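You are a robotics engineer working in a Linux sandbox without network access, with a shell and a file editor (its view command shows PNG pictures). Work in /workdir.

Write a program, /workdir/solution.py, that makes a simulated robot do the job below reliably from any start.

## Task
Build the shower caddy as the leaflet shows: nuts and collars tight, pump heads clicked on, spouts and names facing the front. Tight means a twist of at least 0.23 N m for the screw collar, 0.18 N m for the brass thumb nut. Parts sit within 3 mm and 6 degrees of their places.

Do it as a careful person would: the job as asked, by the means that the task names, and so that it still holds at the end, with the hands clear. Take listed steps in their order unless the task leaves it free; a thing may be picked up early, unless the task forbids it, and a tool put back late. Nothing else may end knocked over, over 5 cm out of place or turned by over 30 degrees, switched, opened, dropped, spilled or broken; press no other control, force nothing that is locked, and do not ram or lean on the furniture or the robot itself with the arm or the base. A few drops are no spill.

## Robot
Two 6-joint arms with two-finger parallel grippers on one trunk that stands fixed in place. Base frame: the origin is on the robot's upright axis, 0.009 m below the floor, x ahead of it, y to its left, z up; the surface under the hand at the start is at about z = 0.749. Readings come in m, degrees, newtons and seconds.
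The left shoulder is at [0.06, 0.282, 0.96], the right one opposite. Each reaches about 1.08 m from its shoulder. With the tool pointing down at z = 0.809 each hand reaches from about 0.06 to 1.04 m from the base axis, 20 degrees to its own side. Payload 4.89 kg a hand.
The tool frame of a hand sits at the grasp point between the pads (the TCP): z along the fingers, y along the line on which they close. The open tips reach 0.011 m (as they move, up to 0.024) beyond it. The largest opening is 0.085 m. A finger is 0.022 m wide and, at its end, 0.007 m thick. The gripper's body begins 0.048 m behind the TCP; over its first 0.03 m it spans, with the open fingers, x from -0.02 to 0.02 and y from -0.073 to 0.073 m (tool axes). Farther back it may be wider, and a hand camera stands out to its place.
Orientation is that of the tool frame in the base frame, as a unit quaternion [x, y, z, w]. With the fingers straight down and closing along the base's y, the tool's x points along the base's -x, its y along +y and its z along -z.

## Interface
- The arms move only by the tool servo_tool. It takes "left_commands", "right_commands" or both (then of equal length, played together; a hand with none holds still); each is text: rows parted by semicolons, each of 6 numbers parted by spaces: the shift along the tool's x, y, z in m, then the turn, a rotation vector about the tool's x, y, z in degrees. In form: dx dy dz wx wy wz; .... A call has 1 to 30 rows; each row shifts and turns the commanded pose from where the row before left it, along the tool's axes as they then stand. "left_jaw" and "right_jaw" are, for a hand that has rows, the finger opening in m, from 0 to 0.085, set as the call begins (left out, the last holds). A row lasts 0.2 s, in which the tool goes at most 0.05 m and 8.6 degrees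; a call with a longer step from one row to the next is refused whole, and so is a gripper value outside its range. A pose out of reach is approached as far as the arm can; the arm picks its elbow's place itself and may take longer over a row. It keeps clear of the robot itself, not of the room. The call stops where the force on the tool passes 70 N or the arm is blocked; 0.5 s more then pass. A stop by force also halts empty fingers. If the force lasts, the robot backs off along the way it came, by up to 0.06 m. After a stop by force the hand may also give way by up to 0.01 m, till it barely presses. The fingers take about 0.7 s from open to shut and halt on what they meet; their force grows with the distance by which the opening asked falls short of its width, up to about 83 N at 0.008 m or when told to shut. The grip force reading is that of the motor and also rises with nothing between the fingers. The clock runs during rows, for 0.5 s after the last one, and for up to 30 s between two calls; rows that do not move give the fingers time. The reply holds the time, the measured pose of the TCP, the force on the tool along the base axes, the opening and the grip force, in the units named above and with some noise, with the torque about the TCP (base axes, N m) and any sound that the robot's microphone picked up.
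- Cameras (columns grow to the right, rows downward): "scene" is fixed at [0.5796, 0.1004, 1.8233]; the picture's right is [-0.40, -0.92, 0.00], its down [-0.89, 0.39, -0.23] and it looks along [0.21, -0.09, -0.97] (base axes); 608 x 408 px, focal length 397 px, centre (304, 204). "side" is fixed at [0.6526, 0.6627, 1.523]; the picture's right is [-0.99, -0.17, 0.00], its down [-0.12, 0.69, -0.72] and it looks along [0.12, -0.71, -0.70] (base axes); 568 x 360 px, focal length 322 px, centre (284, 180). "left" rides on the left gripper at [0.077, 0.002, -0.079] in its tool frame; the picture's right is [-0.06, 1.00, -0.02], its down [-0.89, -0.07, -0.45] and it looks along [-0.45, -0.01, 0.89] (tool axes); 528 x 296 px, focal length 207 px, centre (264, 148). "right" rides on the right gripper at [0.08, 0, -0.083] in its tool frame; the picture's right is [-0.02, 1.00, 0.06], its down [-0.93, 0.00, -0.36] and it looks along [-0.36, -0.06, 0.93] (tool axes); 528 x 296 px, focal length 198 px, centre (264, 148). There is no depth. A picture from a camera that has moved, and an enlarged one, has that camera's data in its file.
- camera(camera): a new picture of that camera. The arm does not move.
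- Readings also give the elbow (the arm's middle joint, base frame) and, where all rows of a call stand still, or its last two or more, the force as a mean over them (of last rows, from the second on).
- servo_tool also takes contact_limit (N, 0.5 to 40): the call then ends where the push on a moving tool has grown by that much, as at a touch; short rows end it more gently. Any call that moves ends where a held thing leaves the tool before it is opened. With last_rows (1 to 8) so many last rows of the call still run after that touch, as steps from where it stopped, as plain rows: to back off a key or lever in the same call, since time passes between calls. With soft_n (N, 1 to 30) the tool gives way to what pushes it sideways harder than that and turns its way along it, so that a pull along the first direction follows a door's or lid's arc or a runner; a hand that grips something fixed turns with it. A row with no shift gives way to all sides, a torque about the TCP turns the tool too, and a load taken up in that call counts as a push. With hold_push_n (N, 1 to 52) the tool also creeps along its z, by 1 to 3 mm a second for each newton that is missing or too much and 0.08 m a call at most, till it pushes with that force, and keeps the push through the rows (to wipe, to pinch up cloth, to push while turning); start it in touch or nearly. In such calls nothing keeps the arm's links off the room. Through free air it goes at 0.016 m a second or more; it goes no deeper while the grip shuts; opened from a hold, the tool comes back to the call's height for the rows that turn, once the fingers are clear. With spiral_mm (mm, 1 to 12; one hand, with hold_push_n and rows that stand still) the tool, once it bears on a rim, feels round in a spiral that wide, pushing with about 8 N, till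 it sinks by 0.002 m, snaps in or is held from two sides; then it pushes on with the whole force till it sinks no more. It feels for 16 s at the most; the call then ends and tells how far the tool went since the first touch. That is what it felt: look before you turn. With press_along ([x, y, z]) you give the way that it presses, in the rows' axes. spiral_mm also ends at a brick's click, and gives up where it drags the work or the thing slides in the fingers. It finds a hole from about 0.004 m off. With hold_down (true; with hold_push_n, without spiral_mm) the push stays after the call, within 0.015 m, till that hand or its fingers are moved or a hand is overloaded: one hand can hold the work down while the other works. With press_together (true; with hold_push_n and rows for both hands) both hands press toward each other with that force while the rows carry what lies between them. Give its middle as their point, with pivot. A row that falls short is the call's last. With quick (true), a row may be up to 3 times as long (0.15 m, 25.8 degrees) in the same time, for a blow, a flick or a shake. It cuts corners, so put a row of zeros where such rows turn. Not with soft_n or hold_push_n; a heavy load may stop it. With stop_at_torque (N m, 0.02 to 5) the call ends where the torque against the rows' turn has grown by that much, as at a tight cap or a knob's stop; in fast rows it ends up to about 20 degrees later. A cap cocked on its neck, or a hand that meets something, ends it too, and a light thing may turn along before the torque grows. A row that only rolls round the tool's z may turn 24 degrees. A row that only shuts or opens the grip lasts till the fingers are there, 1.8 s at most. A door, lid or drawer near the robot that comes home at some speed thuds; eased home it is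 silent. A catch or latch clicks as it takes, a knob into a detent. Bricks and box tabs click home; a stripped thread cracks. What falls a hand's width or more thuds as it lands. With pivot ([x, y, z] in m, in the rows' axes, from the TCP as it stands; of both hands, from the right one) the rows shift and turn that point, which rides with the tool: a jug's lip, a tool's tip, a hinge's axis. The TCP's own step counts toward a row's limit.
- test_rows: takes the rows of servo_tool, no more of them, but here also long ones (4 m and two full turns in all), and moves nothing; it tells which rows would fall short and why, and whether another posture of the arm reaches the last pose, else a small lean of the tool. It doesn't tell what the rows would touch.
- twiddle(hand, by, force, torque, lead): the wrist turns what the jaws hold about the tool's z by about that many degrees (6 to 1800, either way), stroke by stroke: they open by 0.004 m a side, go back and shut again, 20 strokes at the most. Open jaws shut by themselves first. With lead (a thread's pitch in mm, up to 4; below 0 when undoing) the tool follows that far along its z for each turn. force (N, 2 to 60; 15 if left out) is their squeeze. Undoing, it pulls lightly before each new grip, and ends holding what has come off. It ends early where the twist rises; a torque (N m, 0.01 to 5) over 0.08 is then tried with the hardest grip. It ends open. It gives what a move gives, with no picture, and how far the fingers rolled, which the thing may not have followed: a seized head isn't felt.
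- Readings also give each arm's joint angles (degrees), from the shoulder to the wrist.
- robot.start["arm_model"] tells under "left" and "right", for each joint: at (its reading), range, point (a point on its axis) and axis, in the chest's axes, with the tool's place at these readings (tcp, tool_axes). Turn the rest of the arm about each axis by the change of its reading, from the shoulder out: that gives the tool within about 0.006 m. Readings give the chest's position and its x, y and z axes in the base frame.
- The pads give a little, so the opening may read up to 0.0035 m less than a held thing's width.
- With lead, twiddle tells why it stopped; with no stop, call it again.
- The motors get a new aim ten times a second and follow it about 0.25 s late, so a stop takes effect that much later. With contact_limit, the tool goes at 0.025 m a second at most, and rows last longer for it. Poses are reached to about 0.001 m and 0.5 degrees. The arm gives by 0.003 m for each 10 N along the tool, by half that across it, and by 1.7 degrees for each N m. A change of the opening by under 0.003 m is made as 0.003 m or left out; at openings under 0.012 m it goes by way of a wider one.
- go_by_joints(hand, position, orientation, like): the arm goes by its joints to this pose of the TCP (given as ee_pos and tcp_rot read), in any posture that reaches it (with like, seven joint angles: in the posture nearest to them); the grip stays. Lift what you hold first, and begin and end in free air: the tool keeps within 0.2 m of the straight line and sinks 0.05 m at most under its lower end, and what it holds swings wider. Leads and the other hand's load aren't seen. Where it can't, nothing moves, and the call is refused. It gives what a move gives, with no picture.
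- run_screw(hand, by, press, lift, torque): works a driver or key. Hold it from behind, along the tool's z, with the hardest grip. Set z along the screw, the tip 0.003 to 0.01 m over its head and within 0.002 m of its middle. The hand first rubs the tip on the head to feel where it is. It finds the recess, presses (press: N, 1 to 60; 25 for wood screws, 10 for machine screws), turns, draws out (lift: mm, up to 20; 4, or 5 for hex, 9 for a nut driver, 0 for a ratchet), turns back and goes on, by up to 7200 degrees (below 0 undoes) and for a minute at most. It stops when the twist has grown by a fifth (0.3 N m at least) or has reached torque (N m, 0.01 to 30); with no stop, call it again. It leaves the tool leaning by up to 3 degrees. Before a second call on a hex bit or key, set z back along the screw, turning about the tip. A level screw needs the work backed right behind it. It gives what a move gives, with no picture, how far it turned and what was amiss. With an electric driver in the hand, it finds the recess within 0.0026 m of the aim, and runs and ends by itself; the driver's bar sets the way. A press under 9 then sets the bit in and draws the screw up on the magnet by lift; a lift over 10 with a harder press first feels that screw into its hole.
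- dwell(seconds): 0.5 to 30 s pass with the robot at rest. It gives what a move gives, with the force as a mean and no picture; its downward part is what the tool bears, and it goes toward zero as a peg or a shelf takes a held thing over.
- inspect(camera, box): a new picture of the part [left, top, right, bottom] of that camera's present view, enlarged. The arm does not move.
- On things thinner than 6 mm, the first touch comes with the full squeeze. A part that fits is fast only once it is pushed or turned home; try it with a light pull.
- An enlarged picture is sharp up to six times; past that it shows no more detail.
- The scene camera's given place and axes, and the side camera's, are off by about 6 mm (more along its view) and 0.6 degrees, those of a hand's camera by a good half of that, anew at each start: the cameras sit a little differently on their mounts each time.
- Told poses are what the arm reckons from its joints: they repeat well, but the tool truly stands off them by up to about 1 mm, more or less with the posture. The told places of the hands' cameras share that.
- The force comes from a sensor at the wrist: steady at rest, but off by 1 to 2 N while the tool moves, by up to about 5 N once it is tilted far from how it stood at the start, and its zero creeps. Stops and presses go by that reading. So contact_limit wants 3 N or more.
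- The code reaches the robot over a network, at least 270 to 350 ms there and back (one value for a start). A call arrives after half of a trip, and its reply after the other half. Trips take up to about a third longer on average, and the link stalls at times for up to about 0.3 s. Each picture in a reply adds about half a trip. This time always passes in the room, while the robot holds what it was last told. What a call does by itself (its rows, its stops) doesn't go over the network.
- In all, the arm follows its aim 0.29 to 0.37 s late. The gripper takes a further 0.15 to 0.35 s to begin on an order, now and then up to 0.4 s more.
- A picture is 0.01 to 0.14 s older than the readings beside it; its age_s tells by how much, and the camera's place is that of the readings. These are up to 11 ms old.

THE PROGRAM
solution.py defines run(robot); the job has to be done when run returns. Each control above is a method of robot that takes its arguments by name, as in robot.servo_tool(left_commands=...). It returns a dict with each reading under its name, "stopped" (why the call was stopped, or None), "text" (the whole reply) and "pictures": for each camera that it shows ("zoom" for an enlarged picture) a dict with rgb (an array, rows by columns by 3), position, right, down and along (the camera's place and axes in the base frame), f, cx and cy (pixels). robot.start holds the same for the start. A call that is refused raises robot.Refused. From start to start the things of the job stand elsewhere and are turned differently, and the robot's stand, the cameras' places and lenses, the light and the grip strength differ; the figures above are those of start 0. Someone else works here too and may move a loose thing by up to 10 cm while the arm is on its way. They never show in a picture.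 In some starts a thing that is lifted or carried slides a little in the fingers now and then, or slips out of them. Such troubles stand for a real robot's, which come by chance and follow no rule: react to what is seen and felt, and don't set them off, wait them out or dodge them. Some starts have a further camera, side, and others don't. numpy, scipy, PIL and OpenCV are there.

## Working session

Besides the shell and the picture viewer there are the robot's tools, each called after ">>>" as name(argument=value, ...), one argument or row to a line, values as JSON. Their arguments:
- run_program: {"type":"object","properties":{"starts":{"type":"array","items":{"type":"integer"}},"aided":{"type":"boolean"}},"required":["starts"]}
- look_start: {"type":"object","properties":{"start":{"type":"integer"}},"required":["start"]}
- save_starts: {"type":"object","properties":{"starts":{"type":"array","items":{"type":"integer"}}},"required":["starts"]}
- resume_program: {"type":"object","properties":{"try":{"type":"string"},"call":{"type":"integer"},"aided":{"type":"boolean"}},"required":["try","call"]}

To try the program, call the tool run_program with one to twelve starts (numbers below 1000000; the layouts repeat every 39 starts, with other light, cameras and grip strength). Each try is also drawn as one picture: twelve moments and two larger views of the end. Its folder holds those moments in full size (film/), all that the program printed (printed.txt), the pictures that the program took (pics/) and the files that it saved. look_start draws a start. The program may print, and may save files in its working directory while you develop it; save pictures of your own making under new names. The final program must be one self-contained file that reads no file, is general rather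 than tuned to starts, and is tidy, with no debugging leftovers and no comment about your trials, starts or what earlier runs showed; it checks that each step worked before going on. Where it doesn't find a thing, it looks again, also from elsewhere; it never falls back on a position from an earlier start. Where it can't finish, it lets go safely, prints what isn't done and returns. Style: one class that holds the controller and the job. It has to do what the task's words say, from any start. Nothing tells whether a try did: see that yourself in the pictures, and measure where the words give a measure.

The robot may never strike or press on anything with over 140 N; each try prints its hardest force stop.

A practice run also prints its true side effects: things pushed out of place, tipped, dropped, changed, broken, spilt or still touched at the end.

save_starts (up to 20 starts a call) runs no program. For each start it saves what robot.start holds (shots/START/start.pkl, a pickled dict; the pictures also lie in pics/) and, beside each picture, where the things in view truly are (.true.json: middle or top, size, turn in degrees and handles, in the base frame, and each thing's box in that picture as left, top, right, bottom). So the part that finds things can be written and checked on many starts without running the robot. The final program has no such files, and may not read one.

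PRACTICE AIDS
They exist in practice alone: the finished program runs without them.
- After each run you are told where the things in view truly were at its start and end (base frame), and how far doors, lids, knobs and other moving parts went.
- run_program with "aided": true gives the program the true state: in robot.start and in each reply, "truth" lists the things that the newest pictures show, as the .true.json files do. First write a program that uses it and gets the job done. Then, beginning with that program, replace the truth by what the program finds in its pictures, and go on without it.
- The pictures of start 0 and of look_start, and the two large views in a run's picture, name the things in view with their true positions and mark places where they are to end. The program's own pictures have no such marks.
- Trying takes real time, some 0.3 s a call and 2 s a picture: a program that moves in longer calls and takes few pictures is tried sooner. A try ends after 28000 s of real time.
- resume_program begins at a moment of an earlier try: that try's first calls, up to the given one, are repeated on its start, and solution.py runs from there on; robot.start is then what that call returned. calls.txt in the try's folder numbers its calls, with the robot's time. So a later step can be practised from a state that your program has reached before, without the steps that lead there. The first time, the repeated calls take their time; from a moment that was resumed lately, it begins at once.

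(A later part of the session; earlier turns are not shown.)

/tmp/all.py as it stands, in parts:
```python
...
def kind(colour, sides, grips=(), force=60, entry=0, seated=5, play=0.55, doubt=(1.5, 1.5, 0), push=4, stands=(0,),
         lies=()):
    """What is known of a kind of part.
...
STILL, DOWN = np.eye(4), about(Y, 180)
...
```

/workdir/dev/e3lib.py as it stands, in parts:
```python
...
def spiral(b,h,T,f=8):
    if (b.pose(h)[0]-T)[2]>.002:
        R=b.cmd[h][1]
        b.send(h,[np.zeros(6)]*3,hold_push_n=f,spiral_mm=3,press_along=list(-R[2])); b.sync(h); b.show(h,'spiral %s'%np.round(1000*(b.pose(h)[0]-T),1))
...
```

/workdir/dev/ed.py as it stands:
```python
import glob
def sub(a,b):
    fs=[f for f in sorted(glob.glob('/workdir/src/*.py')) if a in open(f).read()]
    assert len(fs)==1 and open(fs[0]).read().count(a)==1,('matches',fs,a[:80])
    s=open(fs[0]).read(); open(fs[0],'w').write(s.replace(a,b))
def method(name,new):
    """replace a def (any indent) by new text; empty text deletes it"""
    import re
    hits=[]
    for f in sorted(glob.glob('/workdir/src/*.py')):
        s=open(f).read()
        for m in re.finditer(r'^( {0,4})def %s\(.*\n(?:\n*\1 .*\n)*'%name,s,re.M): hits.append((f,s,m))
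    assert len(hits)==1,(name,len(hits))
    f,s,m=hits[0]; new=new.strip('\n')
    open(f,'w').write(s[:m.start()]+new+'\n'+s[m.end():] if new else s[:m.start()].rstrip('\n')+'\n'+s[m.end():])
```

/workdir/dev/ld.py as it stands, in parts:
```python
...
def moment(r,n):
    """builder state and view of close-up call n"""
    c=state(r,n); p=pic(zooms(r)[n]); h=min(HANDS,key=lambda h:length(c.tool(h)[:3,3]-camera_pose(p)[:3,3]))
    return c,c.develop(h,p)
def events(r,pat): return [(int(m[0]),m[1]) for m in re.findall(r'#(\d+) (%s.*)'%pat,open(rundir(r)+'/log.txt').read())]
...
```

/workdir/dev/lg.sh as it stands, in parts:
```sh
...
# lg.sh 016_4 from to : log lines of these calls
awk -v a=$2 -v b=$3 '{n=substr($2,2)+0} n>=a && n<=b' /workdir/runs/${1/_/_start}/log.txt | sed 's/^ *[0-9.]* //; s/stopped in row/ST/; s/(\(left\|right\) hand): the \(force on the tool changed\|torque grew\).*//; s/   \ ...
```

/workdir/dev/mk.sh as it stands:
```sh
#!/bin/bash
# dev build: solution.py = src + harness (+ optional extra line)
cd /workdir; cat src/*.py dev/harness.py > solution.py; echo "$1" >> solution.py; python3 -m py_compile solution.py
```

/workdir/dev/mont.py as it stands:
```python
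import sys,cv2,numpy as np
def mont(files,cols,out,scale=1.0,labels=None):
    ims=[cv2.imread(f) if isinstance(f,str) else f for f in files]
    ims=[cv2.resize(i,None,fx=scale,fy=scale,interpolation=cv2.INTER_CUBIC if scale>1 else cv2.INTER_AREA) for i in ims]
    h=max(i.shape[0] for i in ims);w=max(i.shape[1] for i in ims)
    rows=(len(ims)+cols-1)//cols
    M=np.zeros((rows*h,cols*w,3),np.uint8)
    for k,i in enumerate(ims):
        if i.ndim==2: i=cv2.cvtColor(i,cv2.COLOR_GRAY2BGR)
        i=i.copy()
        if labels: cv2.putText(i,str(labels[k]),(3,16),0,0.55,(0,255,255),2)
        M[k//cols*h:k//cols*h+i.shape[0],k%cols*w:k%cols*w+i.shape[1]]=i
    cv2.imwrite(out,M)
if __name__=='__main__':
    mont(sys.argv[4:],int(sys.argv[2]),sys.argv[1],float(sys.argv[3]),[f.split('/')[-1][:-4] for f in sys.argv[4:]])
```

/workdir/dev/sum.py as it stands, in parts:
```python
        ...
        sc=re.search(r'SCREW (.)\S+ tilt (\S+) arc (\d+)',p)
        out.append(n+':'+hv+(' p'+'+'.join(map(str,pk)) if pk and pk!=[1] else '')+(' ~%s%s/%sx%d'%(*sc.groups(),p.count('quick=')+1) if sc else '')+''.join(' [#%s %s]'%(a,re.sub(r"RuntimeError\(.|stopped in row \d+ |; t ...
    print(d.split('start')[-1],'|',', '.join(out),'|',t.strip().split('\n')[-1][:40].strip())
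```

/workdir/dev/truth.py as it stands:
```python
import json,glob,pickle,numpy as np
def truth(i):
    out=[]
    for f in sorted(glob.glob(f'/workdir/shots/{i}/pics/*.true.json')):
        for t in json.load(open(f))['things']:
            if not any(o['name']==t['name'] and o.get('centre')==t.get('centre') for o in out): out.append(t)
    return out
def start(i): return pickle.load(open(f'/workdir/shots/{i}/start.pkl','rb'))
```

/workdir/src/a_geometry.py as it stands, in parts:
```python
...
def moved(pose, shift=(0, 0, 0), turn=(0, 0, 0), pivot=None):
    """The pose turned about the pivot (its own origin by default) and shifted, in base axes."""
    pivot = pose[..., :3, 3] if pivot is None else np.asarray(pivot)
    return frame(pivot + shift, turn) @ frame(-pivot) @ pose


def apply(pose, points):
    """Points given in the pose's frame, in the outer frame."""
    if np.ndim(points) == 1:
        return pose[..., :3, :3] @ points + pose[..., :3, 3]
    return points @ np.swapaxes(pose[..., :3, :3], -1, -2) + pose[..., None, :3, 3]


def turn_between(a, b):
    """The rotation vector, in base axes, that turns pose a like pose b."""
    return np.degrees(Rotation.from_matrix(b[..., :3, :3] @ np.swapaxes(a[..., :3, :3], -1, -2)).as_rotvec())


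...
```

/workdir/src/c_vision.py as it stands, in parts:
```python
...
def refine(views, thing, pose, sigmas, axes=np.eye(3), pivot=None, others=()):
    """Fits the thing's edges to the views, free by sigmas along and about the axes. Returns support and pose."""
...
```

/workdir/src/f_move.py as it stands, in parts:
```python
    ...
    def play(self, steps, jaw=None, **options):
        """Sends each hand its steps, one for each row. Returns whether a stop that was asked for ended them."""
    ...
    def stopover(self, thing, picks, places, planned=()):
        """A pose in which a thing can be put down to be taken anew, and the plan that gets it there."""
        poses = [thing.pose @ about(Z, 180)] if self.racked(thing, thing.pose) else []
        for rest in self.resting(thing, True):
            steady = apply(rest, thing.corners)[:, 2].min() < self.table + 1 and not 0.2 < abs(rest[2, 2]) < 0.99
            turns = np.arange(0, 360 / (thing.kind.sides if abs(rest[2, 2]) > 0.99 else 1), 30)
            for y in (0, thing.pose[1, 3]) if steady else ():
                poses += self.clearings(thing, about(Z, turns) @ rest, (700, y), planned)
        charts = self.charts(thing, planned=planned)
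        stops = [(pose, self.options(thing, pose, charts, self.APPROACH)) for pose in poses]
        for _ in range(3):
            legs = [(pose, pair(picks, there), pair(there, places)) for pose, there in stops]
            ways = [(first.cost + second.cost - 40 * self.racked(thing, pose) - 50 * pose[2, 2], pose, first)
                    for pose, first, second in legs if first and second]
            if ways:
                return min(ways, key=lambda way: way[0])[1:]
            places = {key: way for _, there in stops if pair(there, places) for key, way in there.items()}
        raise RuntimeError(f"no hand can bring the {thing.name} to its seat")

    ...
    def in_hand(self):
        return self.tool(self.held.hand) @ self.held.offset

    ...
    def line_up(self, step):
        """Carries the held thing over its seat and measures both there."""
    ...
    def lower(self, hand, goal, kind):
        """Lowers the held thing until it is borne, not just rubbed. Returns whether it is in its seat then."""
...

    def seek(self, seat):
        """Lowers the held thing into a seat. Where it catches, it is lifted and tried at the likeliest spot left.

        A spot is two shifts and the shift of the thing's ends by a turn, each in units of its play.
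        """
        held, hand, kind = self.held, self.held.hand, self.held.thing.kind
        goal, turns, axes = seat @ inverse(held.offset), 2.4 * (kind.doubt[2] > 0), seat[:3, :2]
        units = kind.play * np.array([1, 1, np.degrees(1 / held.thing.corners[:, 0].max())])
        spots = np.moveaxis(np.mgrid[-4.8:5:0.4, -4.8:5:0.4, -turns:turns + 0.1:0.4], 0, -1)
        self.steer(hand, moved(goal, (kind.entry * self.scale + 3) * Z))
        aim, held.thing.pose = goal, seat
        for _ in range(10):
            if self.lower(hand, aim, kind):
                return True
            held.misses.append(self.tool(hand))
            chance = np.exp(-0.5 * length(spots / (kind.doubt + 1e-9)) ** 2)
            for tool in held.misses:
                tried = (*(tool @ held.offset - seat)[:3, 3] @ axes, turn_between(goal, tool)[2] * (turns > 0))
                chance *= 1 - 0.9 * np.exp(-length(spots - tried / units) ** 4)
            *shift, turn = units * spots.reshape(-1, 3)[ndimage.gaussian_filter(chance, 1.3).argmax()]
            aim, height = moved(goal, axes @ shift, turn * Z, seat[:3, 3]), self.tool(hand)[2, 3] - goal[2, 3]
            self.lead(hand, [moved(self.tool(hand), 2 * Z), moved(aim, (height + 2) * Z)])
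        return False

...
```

View /workdir/view/a.png

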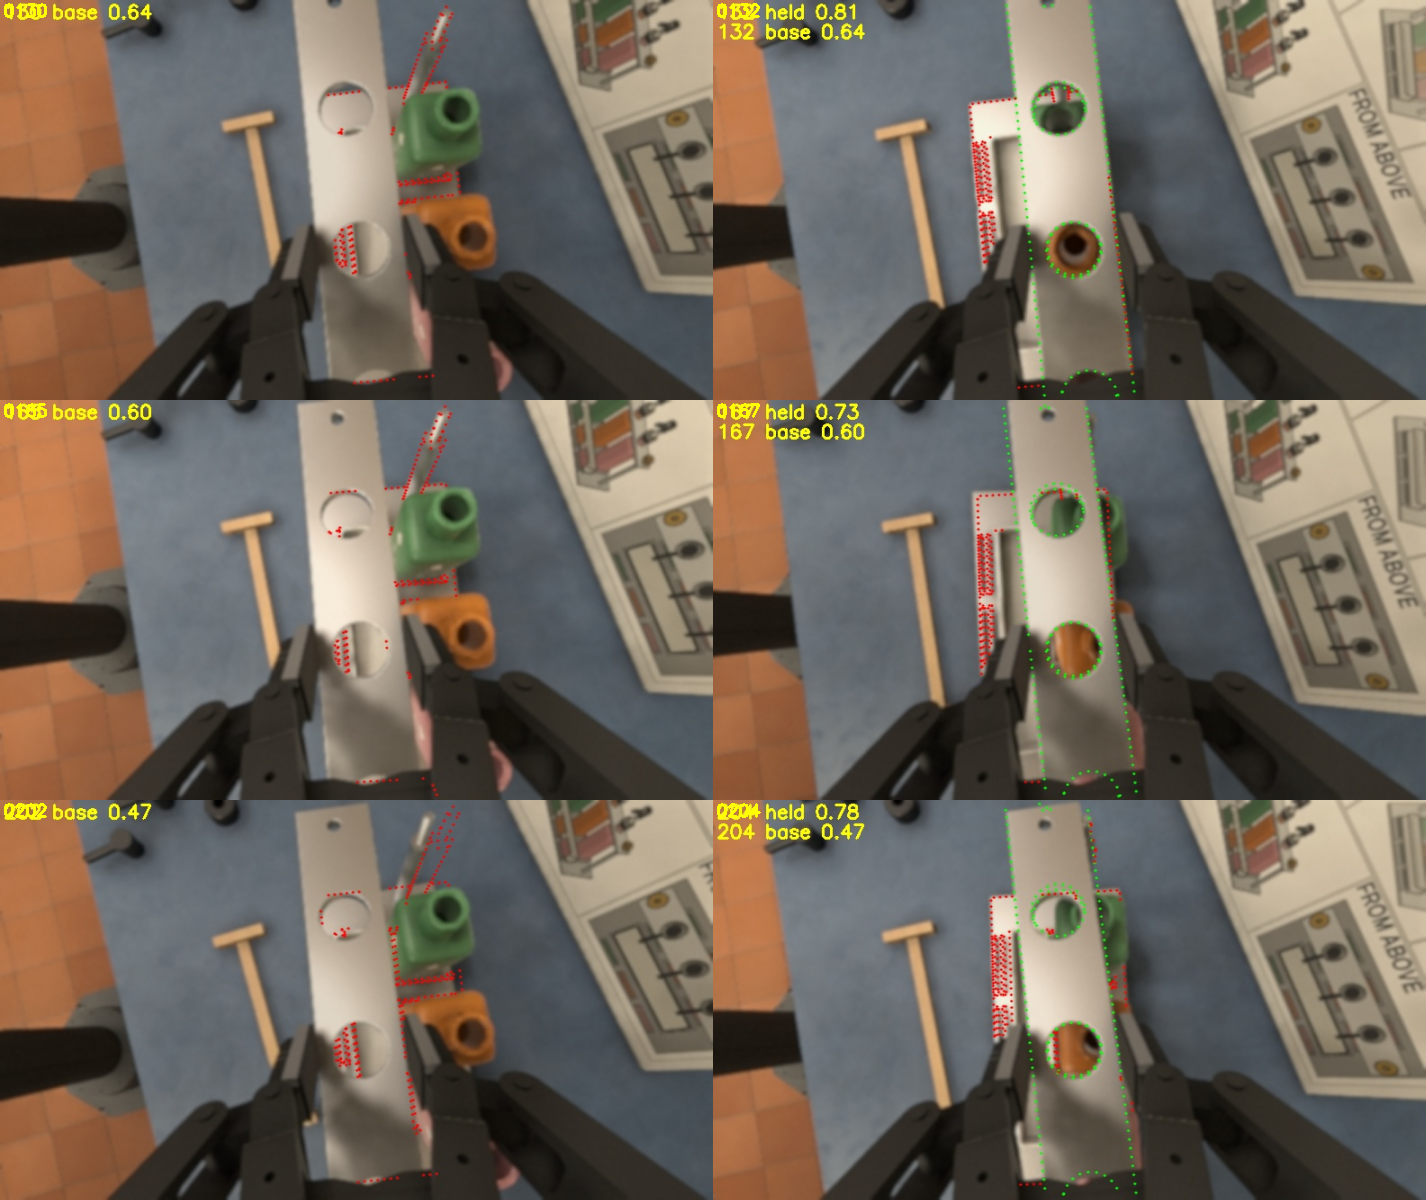

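```bash
cd /workdir/dev; cat ld.py; grep -n "^def " ../src/c_vision.py; sed -n '/^def refine/,/^def [a-q,s-z]/p' ../src/c_vision.py; sed -n '/^def sweep/,/^def [a-r,t-z]/p' ../src/c_vision.py
```

```text
import os; os.environ['OMP_NUM_THREADS']=os.environ['OPENBLAS_NUM_THREADS']='1'
import json,glob,sys,re,pickle,time
sys.path.insert(0,'/workdir/dev')
_src=''.join(open(f).read() for f in sorted(glob.glob('/workdir/src/*.py'))); open('/tmp/all.py','w').write(_src); exec(compile(_src,'/tmp/all.py','exec')); cv2.setNumThreads(0)
from truth import truth,start
from mont import mont
np.set_printoptions(precision=2,suppress=True,linewidth=170)
def pic(f):
    j=json.load(open(f[:-3]+'json')); j['rgb']=cv2.imread(f)[...,::-1].copy(); return j
def stitched(fs):
    p=[pic(f) for f in fs]; a=[q['rgb'] for q in p]
    return dict(p[0],rgb=np.vstack([np.hstack(a[:2]),np.hstack(a[2:])]))
def toolpose(r,h): return frame(1000*np.array(r[h+'_ee_pos']),Rotation.from_quat(r[h+'_tcp_rot']).as_rotvec(degrees=True))
def mount(i,h): s=start(i); return inverse(toolpose(s,h))@camera_pose(s['pictures'][h])
def survey_pics(i):
    fs=sorted(glob.glob(f'/workdir/runs/012_start{i}/pics/*zoom.png'))
    return [(c,stitched(fs[4*k:4*k+4])) for k,c in enumerate(['left','right']*3+['scene'])]
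def show(v,sets,k=1.,gam=.42):
    im=cv2.resize((255*v.light[...,::-1]**gam).clip(0,255).astype('u1'),None,fx=k,fy=k,interpolation=cv2.INTER_CUBIC)
    for P,c in zip(sets,itertools.cycle([(0,0,255),(0,255,0),(255,0,255),(0,255,255)])):
        for u in project(v,P):
            if abs(u).max()<3000: cv2.circle(im,tuple(np.round(((u+.5)*k-.5)*16).astype(int)),10,c,-1,cv2.LINE_AA,4)
    return im
def rundir(r): return '/workdir/runs/'+r.replace('_','_start',1)
def zooms(r):
    d=rundir(r); ns=[int(l.split()[0]) for l in open(d+'/calls.txt') if 'inspect' in l]
    return dict(zip(ns,sorted(glob.glob(d+'/pics/*zoom.png'),key=lambda f:int(f.split('/')[-1].split('_')[0]))))
def state(r,tag):
    c=CaddyBuilder(Record(start=start(int(r.split('_')[1])%39))); d=rundir(r); c.floor=pickle.load(open(d+'/ov/first.pkl','rb'))['floor']
    vars(c).update(pickle.load(open(d+'/ov/%s.pkl'%('%04d'%tag if isinstance(tag,int) else tag),'rb')))
    if not isinstance(c.lost,list): c.lost=[] if c.lost is None else [Record(name='',spot=c.lost)]
    for t in c.things: vars(t).update({k:v for k,v in vars(c.new_thing(t.name,t.colour)).items() if k not in ('pose','seat','checked','fast','astray') or not hasattr(t,k)})
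    if not isinstance(c.cast['scene'],Record):
        f=d+'/ov/cast.pkl'
        if not os.path.exists(f): c.cast={}; first_views(r,c); pickle.dump((c.cast,c.wood),open(f,'wb'))
        c.cast,c.wood=pickle.load(open(f,'rb'))
    return c
def moment(r,n):
    """builder state and view of close-up call n"""
    c=state(r,n); p=pic(zooms(r)[n]); h=min(HANDS,key=lambda h:length(c.tool(h)[:3,3]-camera_pose(p)[:3,3]))
    return c,c.develop(h,p)
def events(r,pat): return [(int(m[0]),m[1]) for m in re.findall(r'#(\d+) (%s.*)'%pat,open(rundir(r)+'/log.txt').read())]
def over(v,items,k=1.5,txt=''):
    im=show(v,[apply(P,seen_edges(v,t.shape,P,v.blockers+o,5)[:,:3]) for t,P,o in items],k); cv2.putText(im,txt,(4,20),0,.7,(0,255,255),2); return im
def first_views(r,c):
    fs=list(zooms(r).values())[:28]; ps=[(cam,stitched(fs[4*k:4*k+4])) for k,cam in enumerate(['left','right']*3+['scene'])]
    return [c.develop(*p) for p in ps[-1:]+ps[:-1]]
def review_views(r,n):
    """state before the review that began after call n, and its survey"""
    c=state(r,'pre%04d'%n); z=zooms(r); fs=[z[k] for k in sorted(z) if k>n][:28]
    for h in HANDS: c.reading[h+'_finger_gap']=.085
    ps=[(cam,stitched(fs[4*k:4*k+4])) for k,cam in enumerate(['left','right']*3+['scene'])]
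    return c,[c.develop(*p) for p in ps[-1:]+ps[:-1]]
def crop(v,point,half,items=(),out=330,txt=''):
    u=project(v,np.array(point,float)); h=half/pixel_size(v,np.array(point,float)); k=out/2/h
    M=np.array([[k,0,out/2-k*u[0]],[0,k,out/2-k*u[1]]]); im=cv2.warpAffine((255*v.light[...,::-1]**.45).clip(0,255).astype('u1'),M,(out,out),flags=cv2.INTER_CUBIC)
    for (t,P),col in zip(items,itertools.cycle([(0,0,255),(0,200,0),(255,0,255)])):
        for q in project(v,apply(P,seen_edges(v,t.shape,P,v.blockers,4/k*1.2)[:,:3]))@M[:,:2].T+M[:,2]: cv2.circle(im,tuple(np.round(q*16).astype(int)),8,col,-1,cv2.LINE_AA,4)
    cv2.putText(im,txt,(4,16),0,.5,(0,255,255),1); return im
5:def camera_pose(picture):
10:def new_view(camera, picture):
24:def perceived(light):
28:def shade(view, colour):
49:def commonest(tones, guess):
56:def heeding(view, heed):
63:def focused(view, thing, pose):
71:def project(view, points, pose=None):
77:def sight(view, pixel, through, normal=Z):
83:def pixel_size(view, point):
87:def within(view, pixels, margin=2):
91:def sample(image, pixels, mode=cv2.INTER_LINEAR):
97:def fill(canvas, outlines, value):
105:def seen_edges(view, shape, pose, others=(), spacing=4):
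117:def edge_pixels(view, found, pose, camera=None):
124:def doubled(normals):
128:def support(view, found, poses):
136:def nearest_edges(view, pixels, normals, spread):
154:def adjust(sightings, place, sigmas, spreads):
186:def silhouette(view, thing, pose):
190:def sweep(view, thing, poses, reach, normal=Z, others=()):
222:def refine(views, thing, pose, sigmas, axes=np.eye(3), pivot=None, others=()):
242:def weakest(views, thing, pose, others):
253:def coverage(view, thing, pose, others):
266:def pad_edges(opening):
def refine(views, thing, pose, sigmas, axes=np.eye(3), pivot=None, others=()):
    """Fits the thing's edges to the views, free by sigmas along and about the axes. Returns support and pose."""
    pivot = apply(pose, thing.middle) if pivot is None else pivot
    views = [focused(view, thing, pose) for view in views]
    for spreads in ((4, 3, 2, 2), (1.5, 1, 1, 0.7)):
        sightings = [(view, seen_edges(view, thing.shape, pose, [*view.blockers, *others])) for view in views]
        sightings = [(view, found) for view, found in sightings if len(found) >= 12]
        if not sightings:
            return 0.0, pose

        def place(x, start=pose, count=len(sightings)):
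            grown = frame(thing.middle) @ np.diag([1 + x[6]] * 3 + [1]) @ frame(-thing.middle)
            return [(moved(start, axes @ x[:3], axes @ x[3:6], pivot) @ grown, None)] * count

        best = adjust(sightings, place, (*sigmas, 0.01 if len(views) > 1 else 0.003), spreads)
        pose = place(np.r_[best[:6], 0])[0][0]
    return np.average([support(view, found, pose) for view, found in sightings],
                      weights=[len(found) for _, found in sightings]), pose


def weakest(views, thing, pose, others):
def sweep(view, thing, poses, reach, normal=Z, others=()):
    """Slides the thing, in each of the poses, over the picture. Returns the best score and pose."""
    view, size = focused(view, thing, poses[0]), pixel_size(view, apply(poses[0], thing.middle))
    cell = max(1.0, np.clip(reach / 8, thing.radius / 120, thing.radius / 20) / size)
    colour = shade(view, thing.colour).astype(np.float32) - shade(view, "table")
    evidence = cv2.resize(np.dstack([view.grain * max(1, 0.6 * cell), colour]).astype(np.float32), None,
                          fx=1 / cell, fy=1 / cell, interpolation=cv2.INTER_AREA)
    span = int(reach / size / cell) + 1
    evidence = np.pad(cv2.GaussianBlur(evidence, (0, 0), 0.7), ((span, span + 2), (span, span + 2), (0, 0)))
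    best = (-1.0, poses[0])
    for pose in poses:
        found = seen_edges(view, thing.shape, pose, others, 2 * cell)
        if len(found) < 12:
            continue
        pixels, normals = edge_pixels(view, found, pose)
        cells = ((pixels + 0.5) / cell).astype(int)
        low, high = cells.min(0), cells.max(0) + 1
        lines = np.zeros((*(high - low)[::-1], 2), np.float32)
        np.add.at(lines, tuple((cells - low).T[::-1]), doubled(normals) / len(cells))
        area = fill(np.zeros(lines.shape[:2], np.float32),
                    [(outline + 0.5) / cell - 0.5 - low for outline in silhouette(view, thing, pose)], 1)
        area *= fill(np.zeros_like(area), [(pixels + 0.5) / cell - 0.5 - low], 1)
        template = np.dstack([lines, 0.5 * area / max(area.sum(), 1)]).astype(np.float32)
        window = evidence[low[1]:high[1] + 2 * span, low[0]:high[0] + 2 * span]
        _, score, _, where = cv2.minMaxLoc(cv2.matchTemplate(window, template, cv2.TM_CCORR))
        if score > best[0]:
            anchor = apply(pose, found[:, :3].mean(0))
            there = sight(view, project(view, anchor) + (np.array(where) - span) * cell, anchor, normal)
            best = (score, moved(pose, there - anchor))
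    return best


def refine(views, thing, pose, sigmas, axes=np.eye(3), pivot=None, others=()):
```

```bash
cd /workdir/dev; cat > t49.py <<'E'
from ld import *
import sys
name=sys.argv[1]
for r in sys.argv[2:]:
    for n,e in events(r,'grip '+name):
        try: c,view=moment(r,n)
        except Exception as x: print(r,n,'?',repr(x)[:60]); continue
        held,thing,tool=c.held,c.held.thing,c.tool(c.held.hand)
        pose,closing=c.in_hand(),tool[:3,1]
        axes=np.array([np.cross(closing,pose[:3,2]),closing,pose[:3,2]]).T
        pivot,screens=apply(pose,held.point),c.screens(thing,pose)
        out=[]
        for a in (-9,-6,-3,0,3,6,9):
            cl,f=refine([view],thing,moved(pose,turn=a*closing,pivot=pivot),(0.7,0.4,0.3,0.2,1.5,1),axes,pivot,screens)
            out.append('%.2f(%+.1f,%+.1f)'%(cl,turn_between(pose,f)@closing,(apply(f,held.point)-pivot)@axes[:,0]))
        print(r,n,e.split()[2],*out)
E
python3 t49.py plate 047_201 034_101 047_200 047_202 047_203 047_204 047_205 047_206 047_207; python3 t49.py tray 038_144 047_200 047_202
```

```text
047_201 132 0.81 0.59(-7.1,-0.3) 0.75(-2.5,-0.3) 0.80(-0.4,-0.3) 0.81(-0.2,-0.2) 0.80(+0.5,+0.2) 0.78(+3.0,+0.3) 0.72(+4.9,+0.3)
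047_201 167 0.73 0.75(-5.5,-0.1) 0.80(-4.7,-0.1) 0.80(-4.5,+0.0) 0.78(-3.8,+0.2) 0.72(-0.1,+0.3) 0.62(+2.8,+0.4) 0.45(+7.0,-0.0)
047_201 204 0.78 0.77(-6.9,-0.2) 0.77(-6.8,-0.1) 0.76(-6.2,+0.1) 0.65(-1.6,+0.1) 0.62(-0.0,+0.3) 0.50(+3.3,+0.2) 0.41(+7.8,-0.1)
034_101 307 ? FileNotFoundError(2, 'No such file or directory')
034_101 343 ? FileNotFoundError(2, 'No such file or directory')
047_200 128 0.82 0.60(-5.1,+0.4) 0.77(-1.4,+0.1) 0.82(-0.0,+0.1) 0.82(+0.0,+0.1) 0.81(+0.0,+0.1) 0.75(+0.2,+0.1) 0.48(+6.5,-0.0)
047_202 130 0.83 0.51(-6.2,+0.3) 0.55(-4.8,+0.4) 0.83(-0.6,+0.5) 0.83(-0.5,+0.6) 0.81(-0.5,+0.5) 0.55(+3.4,-0.1) 0.46(+7.6,-0.2)
047_203 182 0.80 0.48(-6.6,+0.2) 0.66(-2.5,+0.6) 0.80(-0.1,-0.1) 0.80(-0.1,+0.0) 0.80(-0.0,+0.2) 0.76(+0.3,+0.2) 0.47(+5.6,-0.5)
047_204 130 0.85 0.64(-8.1,+0.2) 0.73(-3.3,+0.1) 0.82(-1.2,+0.4) 0.84(-0.3,-0.1) 0.84(+0.8,+0.3) 0.83(+2.6,+0.6) 0.75(+5.7,+0.7)
047_205 143 0.86 0.67(-5.7,+0.3) 0.74(-3.6,+0.6) 0.86(-0.0,+0.4) 0.86(+0.1,+0.4) 0.86(+0.3,+0.4) 0.77(+2.2,+0.1) 0.58(+6.9,+0.3)
047_206 193 0.87 0.64(-6.1,-0.2) 0.78(-3.2,-0.1) 0.87(-0.2,-0.2) 0.87(+0.0,-0.2) 0.87(+0.2,-0.1) 0.86(+1.3,+0.6) 0.71(+5.1,+0.7)
047_207 134 0.89 0.69(-4.8,-0.2) 0.79(-2.2,-0.2) 0.89(-0.1,-0.2) 0.89(+0.0,-0.2) 0.89(+0.1,-0.2) 0.86(+0.4,-0.1) 0.63(+4.7,+0.0)
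038_144 44 0.87 0.83(-8.1,-0.2) 0.86(-4.7,-0.2) 0.87(-0.3,+0.0) 0.87(+0.5,+0.4) 0.86(+1.6,-0.1) 0.84(+4.9,+0.0) 0.83(+7.9,+0.0)
047_200 56 0.88 0.83(-7.2,-0.1) 0.86(-5.4,+0.5) 0.88(+0.1,-0.2) 0.88(+0.5,+0.0) 0.87(+0.7,+0.2) 0.83(+4.3,+0.0) 0.79(+8.1,+0.0)
047_202 57 0.79 0.73(-8.6,-0.2) 0.77(-4.9,-0.0) 0.78(-0.6,-0.0) 0.79(-0.0,+0.1) 0.78(+1.0,+0.0) 0.75(+4.7,+0.0) 0.73(+8.8,-0.0)
```

```bash
cd /workdir/dev; cp -r ../src src_047; cat > p43.py <<'E'
from ed import *
sub('''    def seek(self, seat):
''','''    def spiral(self, hand, goal, kind):
        """Lets the hand feel round with the held thing pressed on. Returns whether it is in its seat then."""
        self.play({hand: [STILL] * 2}, hold_push_n=8, spiral_mm=2, press_along=(-self.tool(hand)[2, :3]).tolist())
        return self.tool(hand)[2, 3] - goal[2, 3] < kind.seated

    def seek(self, seat):
''')
sub('''            if self.lower(hand, aim, kind):
''','''            if self.lower(hand, aim, kind) or held.thing.name == "plate" and self.spiral(hand, aim, kind):
''')
sub('''        for _ in range(3):
            self.line_up(step)
''','''        # A plate that has caught on a stud hangs askew in the fingers and has to be taken anew.
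        for _ in range(1 if thing.name == "plate" else 3):
            self.line_up(step)
''')
E
python3 p43.py; ./mk.sh '
def run(robot):
    c = resumed(robot, "047_201", 132)
    step = [s for s in c.steps if s.name == "plate"][0]
    for k, (dx, dy, dt) in enumerate(((0, 0, 0), (1.5, 0, 0), (0, 1.5, 0), (0, 0, .6), (-1, -1, -.4), (-1.5, 1, .4), (1, 0, -.5))):
        if k: c.line_up(step)
        seat = c.seat(step); c.held.misses = []
        _say("TRIAL", dx, dy, dt)
        ok = c.seek(moved(seat, np.array([dx, dy, 0.]), dt * Z, seat[:3, 3]))
        print((dx, dy, dt), ok, len(c.held.misses))
        if not ok: break
'
```

```text
(no output)
```

>>> resume_program(
  try="047_start201",
  call=132,
)

```text
start 201: the program ran to its end; ended at 489 s after 76 calls; force stops 0; side effects: caddy lock is still touched; picture: runs/049_start201/film.png
truly, at the start (base frame, m): caddy base middle [0.908, -0.037, 0.808], turned -90.0 degrees; green caddy bottle middle [0.808, 0.48, 0.804], turned -33.0 degrees; dip tube pump middle [0.881, -0.264, 0.822], turned -175.0 degrees; green name plate middle [0.79, -0.335, 0.763], turned -81.0 degrees; orange caddy bottle middle [0.808, 0.322, 0.804], turned -5.0 degrees; dip tube pump middle [0.918, -0.303, 0.822], turned -47.0 degrees; orange name plate middle [0.778, -0.254, 0.763], turned 98.0 degrees; pink caddy bottle middle [0.666, 0.429, 0.804], turned -3.0 degrees; dip tube pump middle [0.955, -0.343, 0.822], turned 0.0 degrees; pink name plate middle [0.802, -0.416, 0.763], turned -82.0 degrees; lock plate middle [0.75, -0.032, 0.758], turned 87.0 degrees; white drip tray middle [0.668, -0.003, 0.752], turned -73.0 degrees; screw collar middle [0.864, 0.208, 0.751], turned -164.0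 degrees; pump head middle [0.633, 0.168, 0.753], turned -75.0 degrees; screw collar middle [0.747, 0.195, 0.751], turned -88.0 degrees; pump head middle [0.715, 0.277, 0.753], turned -90.0 degrees
truly, at the end (base frame, m): caddy base middle [0.876, -0.061, 0.808], turned -91.0 degrees; green caddy bottle middle [0.904, 0.008, 0.811], turned -91.0 degrees; dip tube pump middle [0.881, -0.264, 0.822], turned -175.0 degrees; green name plate middle [0.79, -0.335, 0.763], turned -81.0 degrees; orange caddy bottle middle [0.904, -0.061, 0.811], turned -1.0 degrees; dip tube pump middle [0.918, -0.303, 0.822], turned -47.0 degrees; orange name plate middle [0.778, -0.254, 0.763], turned 98.0 degrees; pink caddy bottle middle [0.902, -0.13, 0.811], turned -1.0 degrees; dip tube pump middle [0.955, -0.343, 0.822], turned 0.0 degrees; pink name plate middle [0.802, -0.416, 0.763], turned -82.0 degrees; lock plate middle [0.903, -0.062, 0.851], turned -91.0 degrees; white drip tray middle [0.851, -0.061, 0.759], turned -91.0 degrees; screw collar middle [0.864, 0.208, 0.751], turned -164.0 degrees; pump head middle [0.633, 0.168, 0.753], turned -75.0 degrees; screw collar middle [0.747, 0.195, 0.751], turned -88.0 degrees; pump head middle [0.715, 0.277, 0.753], turned -90.0 degrees
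(0, 0, 0) True 0
(1.5, 0, 0) True 2
(0, 1.5, 0) True 3
(0, 0, 0.6) True 1
(-1, -1, -0.4) True 0
(-1.5, 1, 0.4) True 0
(1, 0, -0.5) True 0
```

```bash
cd /workdir/dev; grep -v "   \. . [0-9]* \[" ../runs/049_start201/log.txt | grep -v "conta=" | sed 's/^ *[0-9.]* //; s/; the commanded.*//; s/gap.*went since the first touch//; s/  */ /g; s/stopped in row//' | cut -c1-230
```

```text
#0 TRIAL 0 0 0
#2 feel True [ 0.2 -0.4 22.6]
#3 feel False [-0.1 -0.3 0.8]
#3 SEEK True [ 0.3 -0.7 -0.2] [ 0.1 -0.4 -0.2]
#7 grip plate 0.81 foot [ 0. -0.1 0.2] [ 0. -0.2 -0. ]
#7 fit base light 0.63 [878.4 -60.1 742.2] h-89.8 t0.1 moved [ 1.4 -0.8 -1.7] [0. 0. 0.4] [7, 5]
#7 TRIAL 1.5 0 0
#9 feel True [-0.7 -0.1 25. ]
#10 feel True [-0.1 0. 25. ]
#11 . r 2 hold_=8 spira=2 [906.3 -63.7 886. ] F [-0.5 0.7 1. ] T -0.07 -0.12 -0.03 : [-0.0006, 0.0005, -0.0112]  2 (right hand): it sank and bears again, or is held from two sides
#13 feel True [-0.6 -0.2 13.8]
#14 feel True [ 0. 0. 13.8]
#15 . r 2 hold_=8 spira=2 [907.5 -63.5 885.5] F [-7.5 -2.8 6.1] T -0.13 0.08 0.49 : [0.0004, 0.0007, -0.0002]
#17 feel True [ 0.6 0.9 13.2]
#18 feel True [ 0. 0. 13.2]
#19 . r 2 hold_=8 spira=2 [904.4 -66.1 873.3] F [-1. 1. 0.7] T -0.07 -0.18 -0.07 : [-0.0038, -0.0025, -0.0123]  2 (right hand): it sank and bears again, or is held from two sides
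#19 SEEK True [-2.7 -1.1 0.3] [ 1.6 -0.7 -1.2]
#23 grip plate 0.80 foot [-0.5 0. -0.1] [ 0.4 -0.8 -0.7]
#23 fit base light 0.65 [879.2 -60. 742. ] h-89.7 t0.1 moved [ 0.9 0.1 -0.3] [0. 0. 0.1] [23, 21]
#23 TRIAL 0 1.5 0
#25 feel True [ 0. -0. 24.9]
#26 feel True [ 0. 0. 24.9]
#27 . r 2 hold_=8 spira=2 [905.5 -64. 885.9] F [-0.3 2.1 1.1] T -0.16 -0.09 -0.04 : [-0.0016, -0.0014, -0.0112]  2 (right hand): it sank and bears again, or is held from two sides
#29 feel True [-0.1 -1.3 16.1]
#30 feel True [ 0.4 0.1 13.4]
#31 feel True [-0.2 -0.1 13.4]
#32 . r 2 hold_=8 spira=2 [906.4 -65.4 885.6] F [-0.8 1. -0.9] T -0.14 -0.13 -0.11 : [-0.0005, -0.0016, 0.0001]  2 (right hand): it sank and bears again, or is held from two sides
#34 feel True [ 0.2 -1.2 14.3]
#35 feel True [ 0.5 0.1 13.5]
#36 . r 2 hold_=8 spira=2 [907.8 -63.6 885.4] F [-1.5 -3.9 6.6] T -0.18 -0.13 -0.34 : [0.0003, 0.0001, 0.0]
#38 feel True [-0.8 -1.1 13.4]
#39 feel True [-0.4 0. 13.4]
#40 . r 2 hold_=8 spira=2 [903.4 -66.1 872.8] F [-2.5 0.7 1. ] T -0.08 -0.14 -0.08 : [-0.0024, -0.0025, -0.0124]  2 (right hand): it sank and bears again, or is held from two sides
#40 SEEK True [-3.2 -2.4 0.1] [ 2.7 -0.5 -0.7]
#44 grip plate 0.80 foot [-0.4 0.1 -0.1] [-0.2 -0.9 0.3]
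#44 fit base light 0.63 [877.8 -60.5 742.1] h-90.3 t0.1 moved [-1.4 -0.5 0.2] [ 0. 0. -0.6] [44, 42]
#44 TRIAL 0 0 0.6
#46 feel True [-0.2 -0.3 23.3]
#47 feel True [-0.1 -0.3 13. ]
#48 feel True [ 0. -0.1 13. ]
#49 . r 2 hold_=8 spira=2 [905.4 -64.8 885.1] F [-2.6 -3.2 5.8] T -0.07 -0.13 -0.21 : [0.0004, 0.0007, -0.0002]
#51 feel True [-0.5 0.1 12.9]
#52 feel True [ 0.4 0. 12.9]
#53 . r 2 hold_=8 spira=2 [903.5 -66.1 872.9] F [-0.4 0.2 0.1] T -0.02 -0.08 -0.06 : [-0.0019, -0.0014, -0.0124]  2 (right hand): it sank and bears again, or is held from two sides
#53 SEEK True [-1.7 -0.2 -0. ] [ 2.3 -0.5 -0.8]
#57 grip plate 0.80 foot [-0.1 0. 0. ] [-0.1 -0.9 0.2]
#57 fit base light 0.62 [878.2 -60.6 742.5] h-90.1 t0.1 moved [ 0.4 -0.1 0.3] [-0. 0. 0.1] [57, 55]
#57 TRIAL -1 -1 -0.4
#59 feel True [-0.1 -0. 12.7]
#60 feel True [-0.7 0.1 12.5]
#61 . r 2 hold_=8 spira=2 [903.7 -66.6 872.5] F [-1.2 0.5 0.8] T -0.02 -0.15 -0.08 : [-0.0008, -0.0005, -0.0124]  2 (right hand): it sank and bears again, or is held from two sides
#61 SEEK True [-1. 0.9 -0.7] [ 2.9 -0.3 -0.1]
#65 grip plate 0.80 foot [-0.2 -0. -0. ] [ 0. -0.9 -0. ]
#65 fit base light 0.61 [875.2 -61.3 742.8] h-91.3 t0.1 moved [-3. -0.7 0.3] [-0. -0. -1.2] [65, 63]
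#65 TRIAL -1.5 1 0.4
#67 feel True [ 0.6 0.2 11.9]
#68 feel False [-0.4 -0.3 2.7]
#68 SEEK True [0.4 0. 1.7] [ 0.4 -0.3 0.2]
#72 grip plate 0.81 foot [0.2 0. 0.2] [-0.1 -0.7 0.2]
#72 fit base light 0.64 [875.1 -61.5 744. ] h-91.2 t0.1 moved [-0.1 -0.2 1.2] [-0. 0. 0.1] [72, 70]
#72 TRIAL 1 0 -0.5
#74 feel True [ 0.6 0. 10.6]
#75 feel True [-0.1 0. 10.6]
#76 . r 2 hold_=8 spira=2 [903.2 -66.1 872.7] F [-0.7 1.5 0.9] T -0.03 -0.13 -0.07 : [-0.0009, 0.0012, -0.0118]  2 (right hand): it sank and bears again, or is held from two sides
#76 SEEK True [-0.4 -0.6 -2.6] [-4.1 -0.3 0.9]
```

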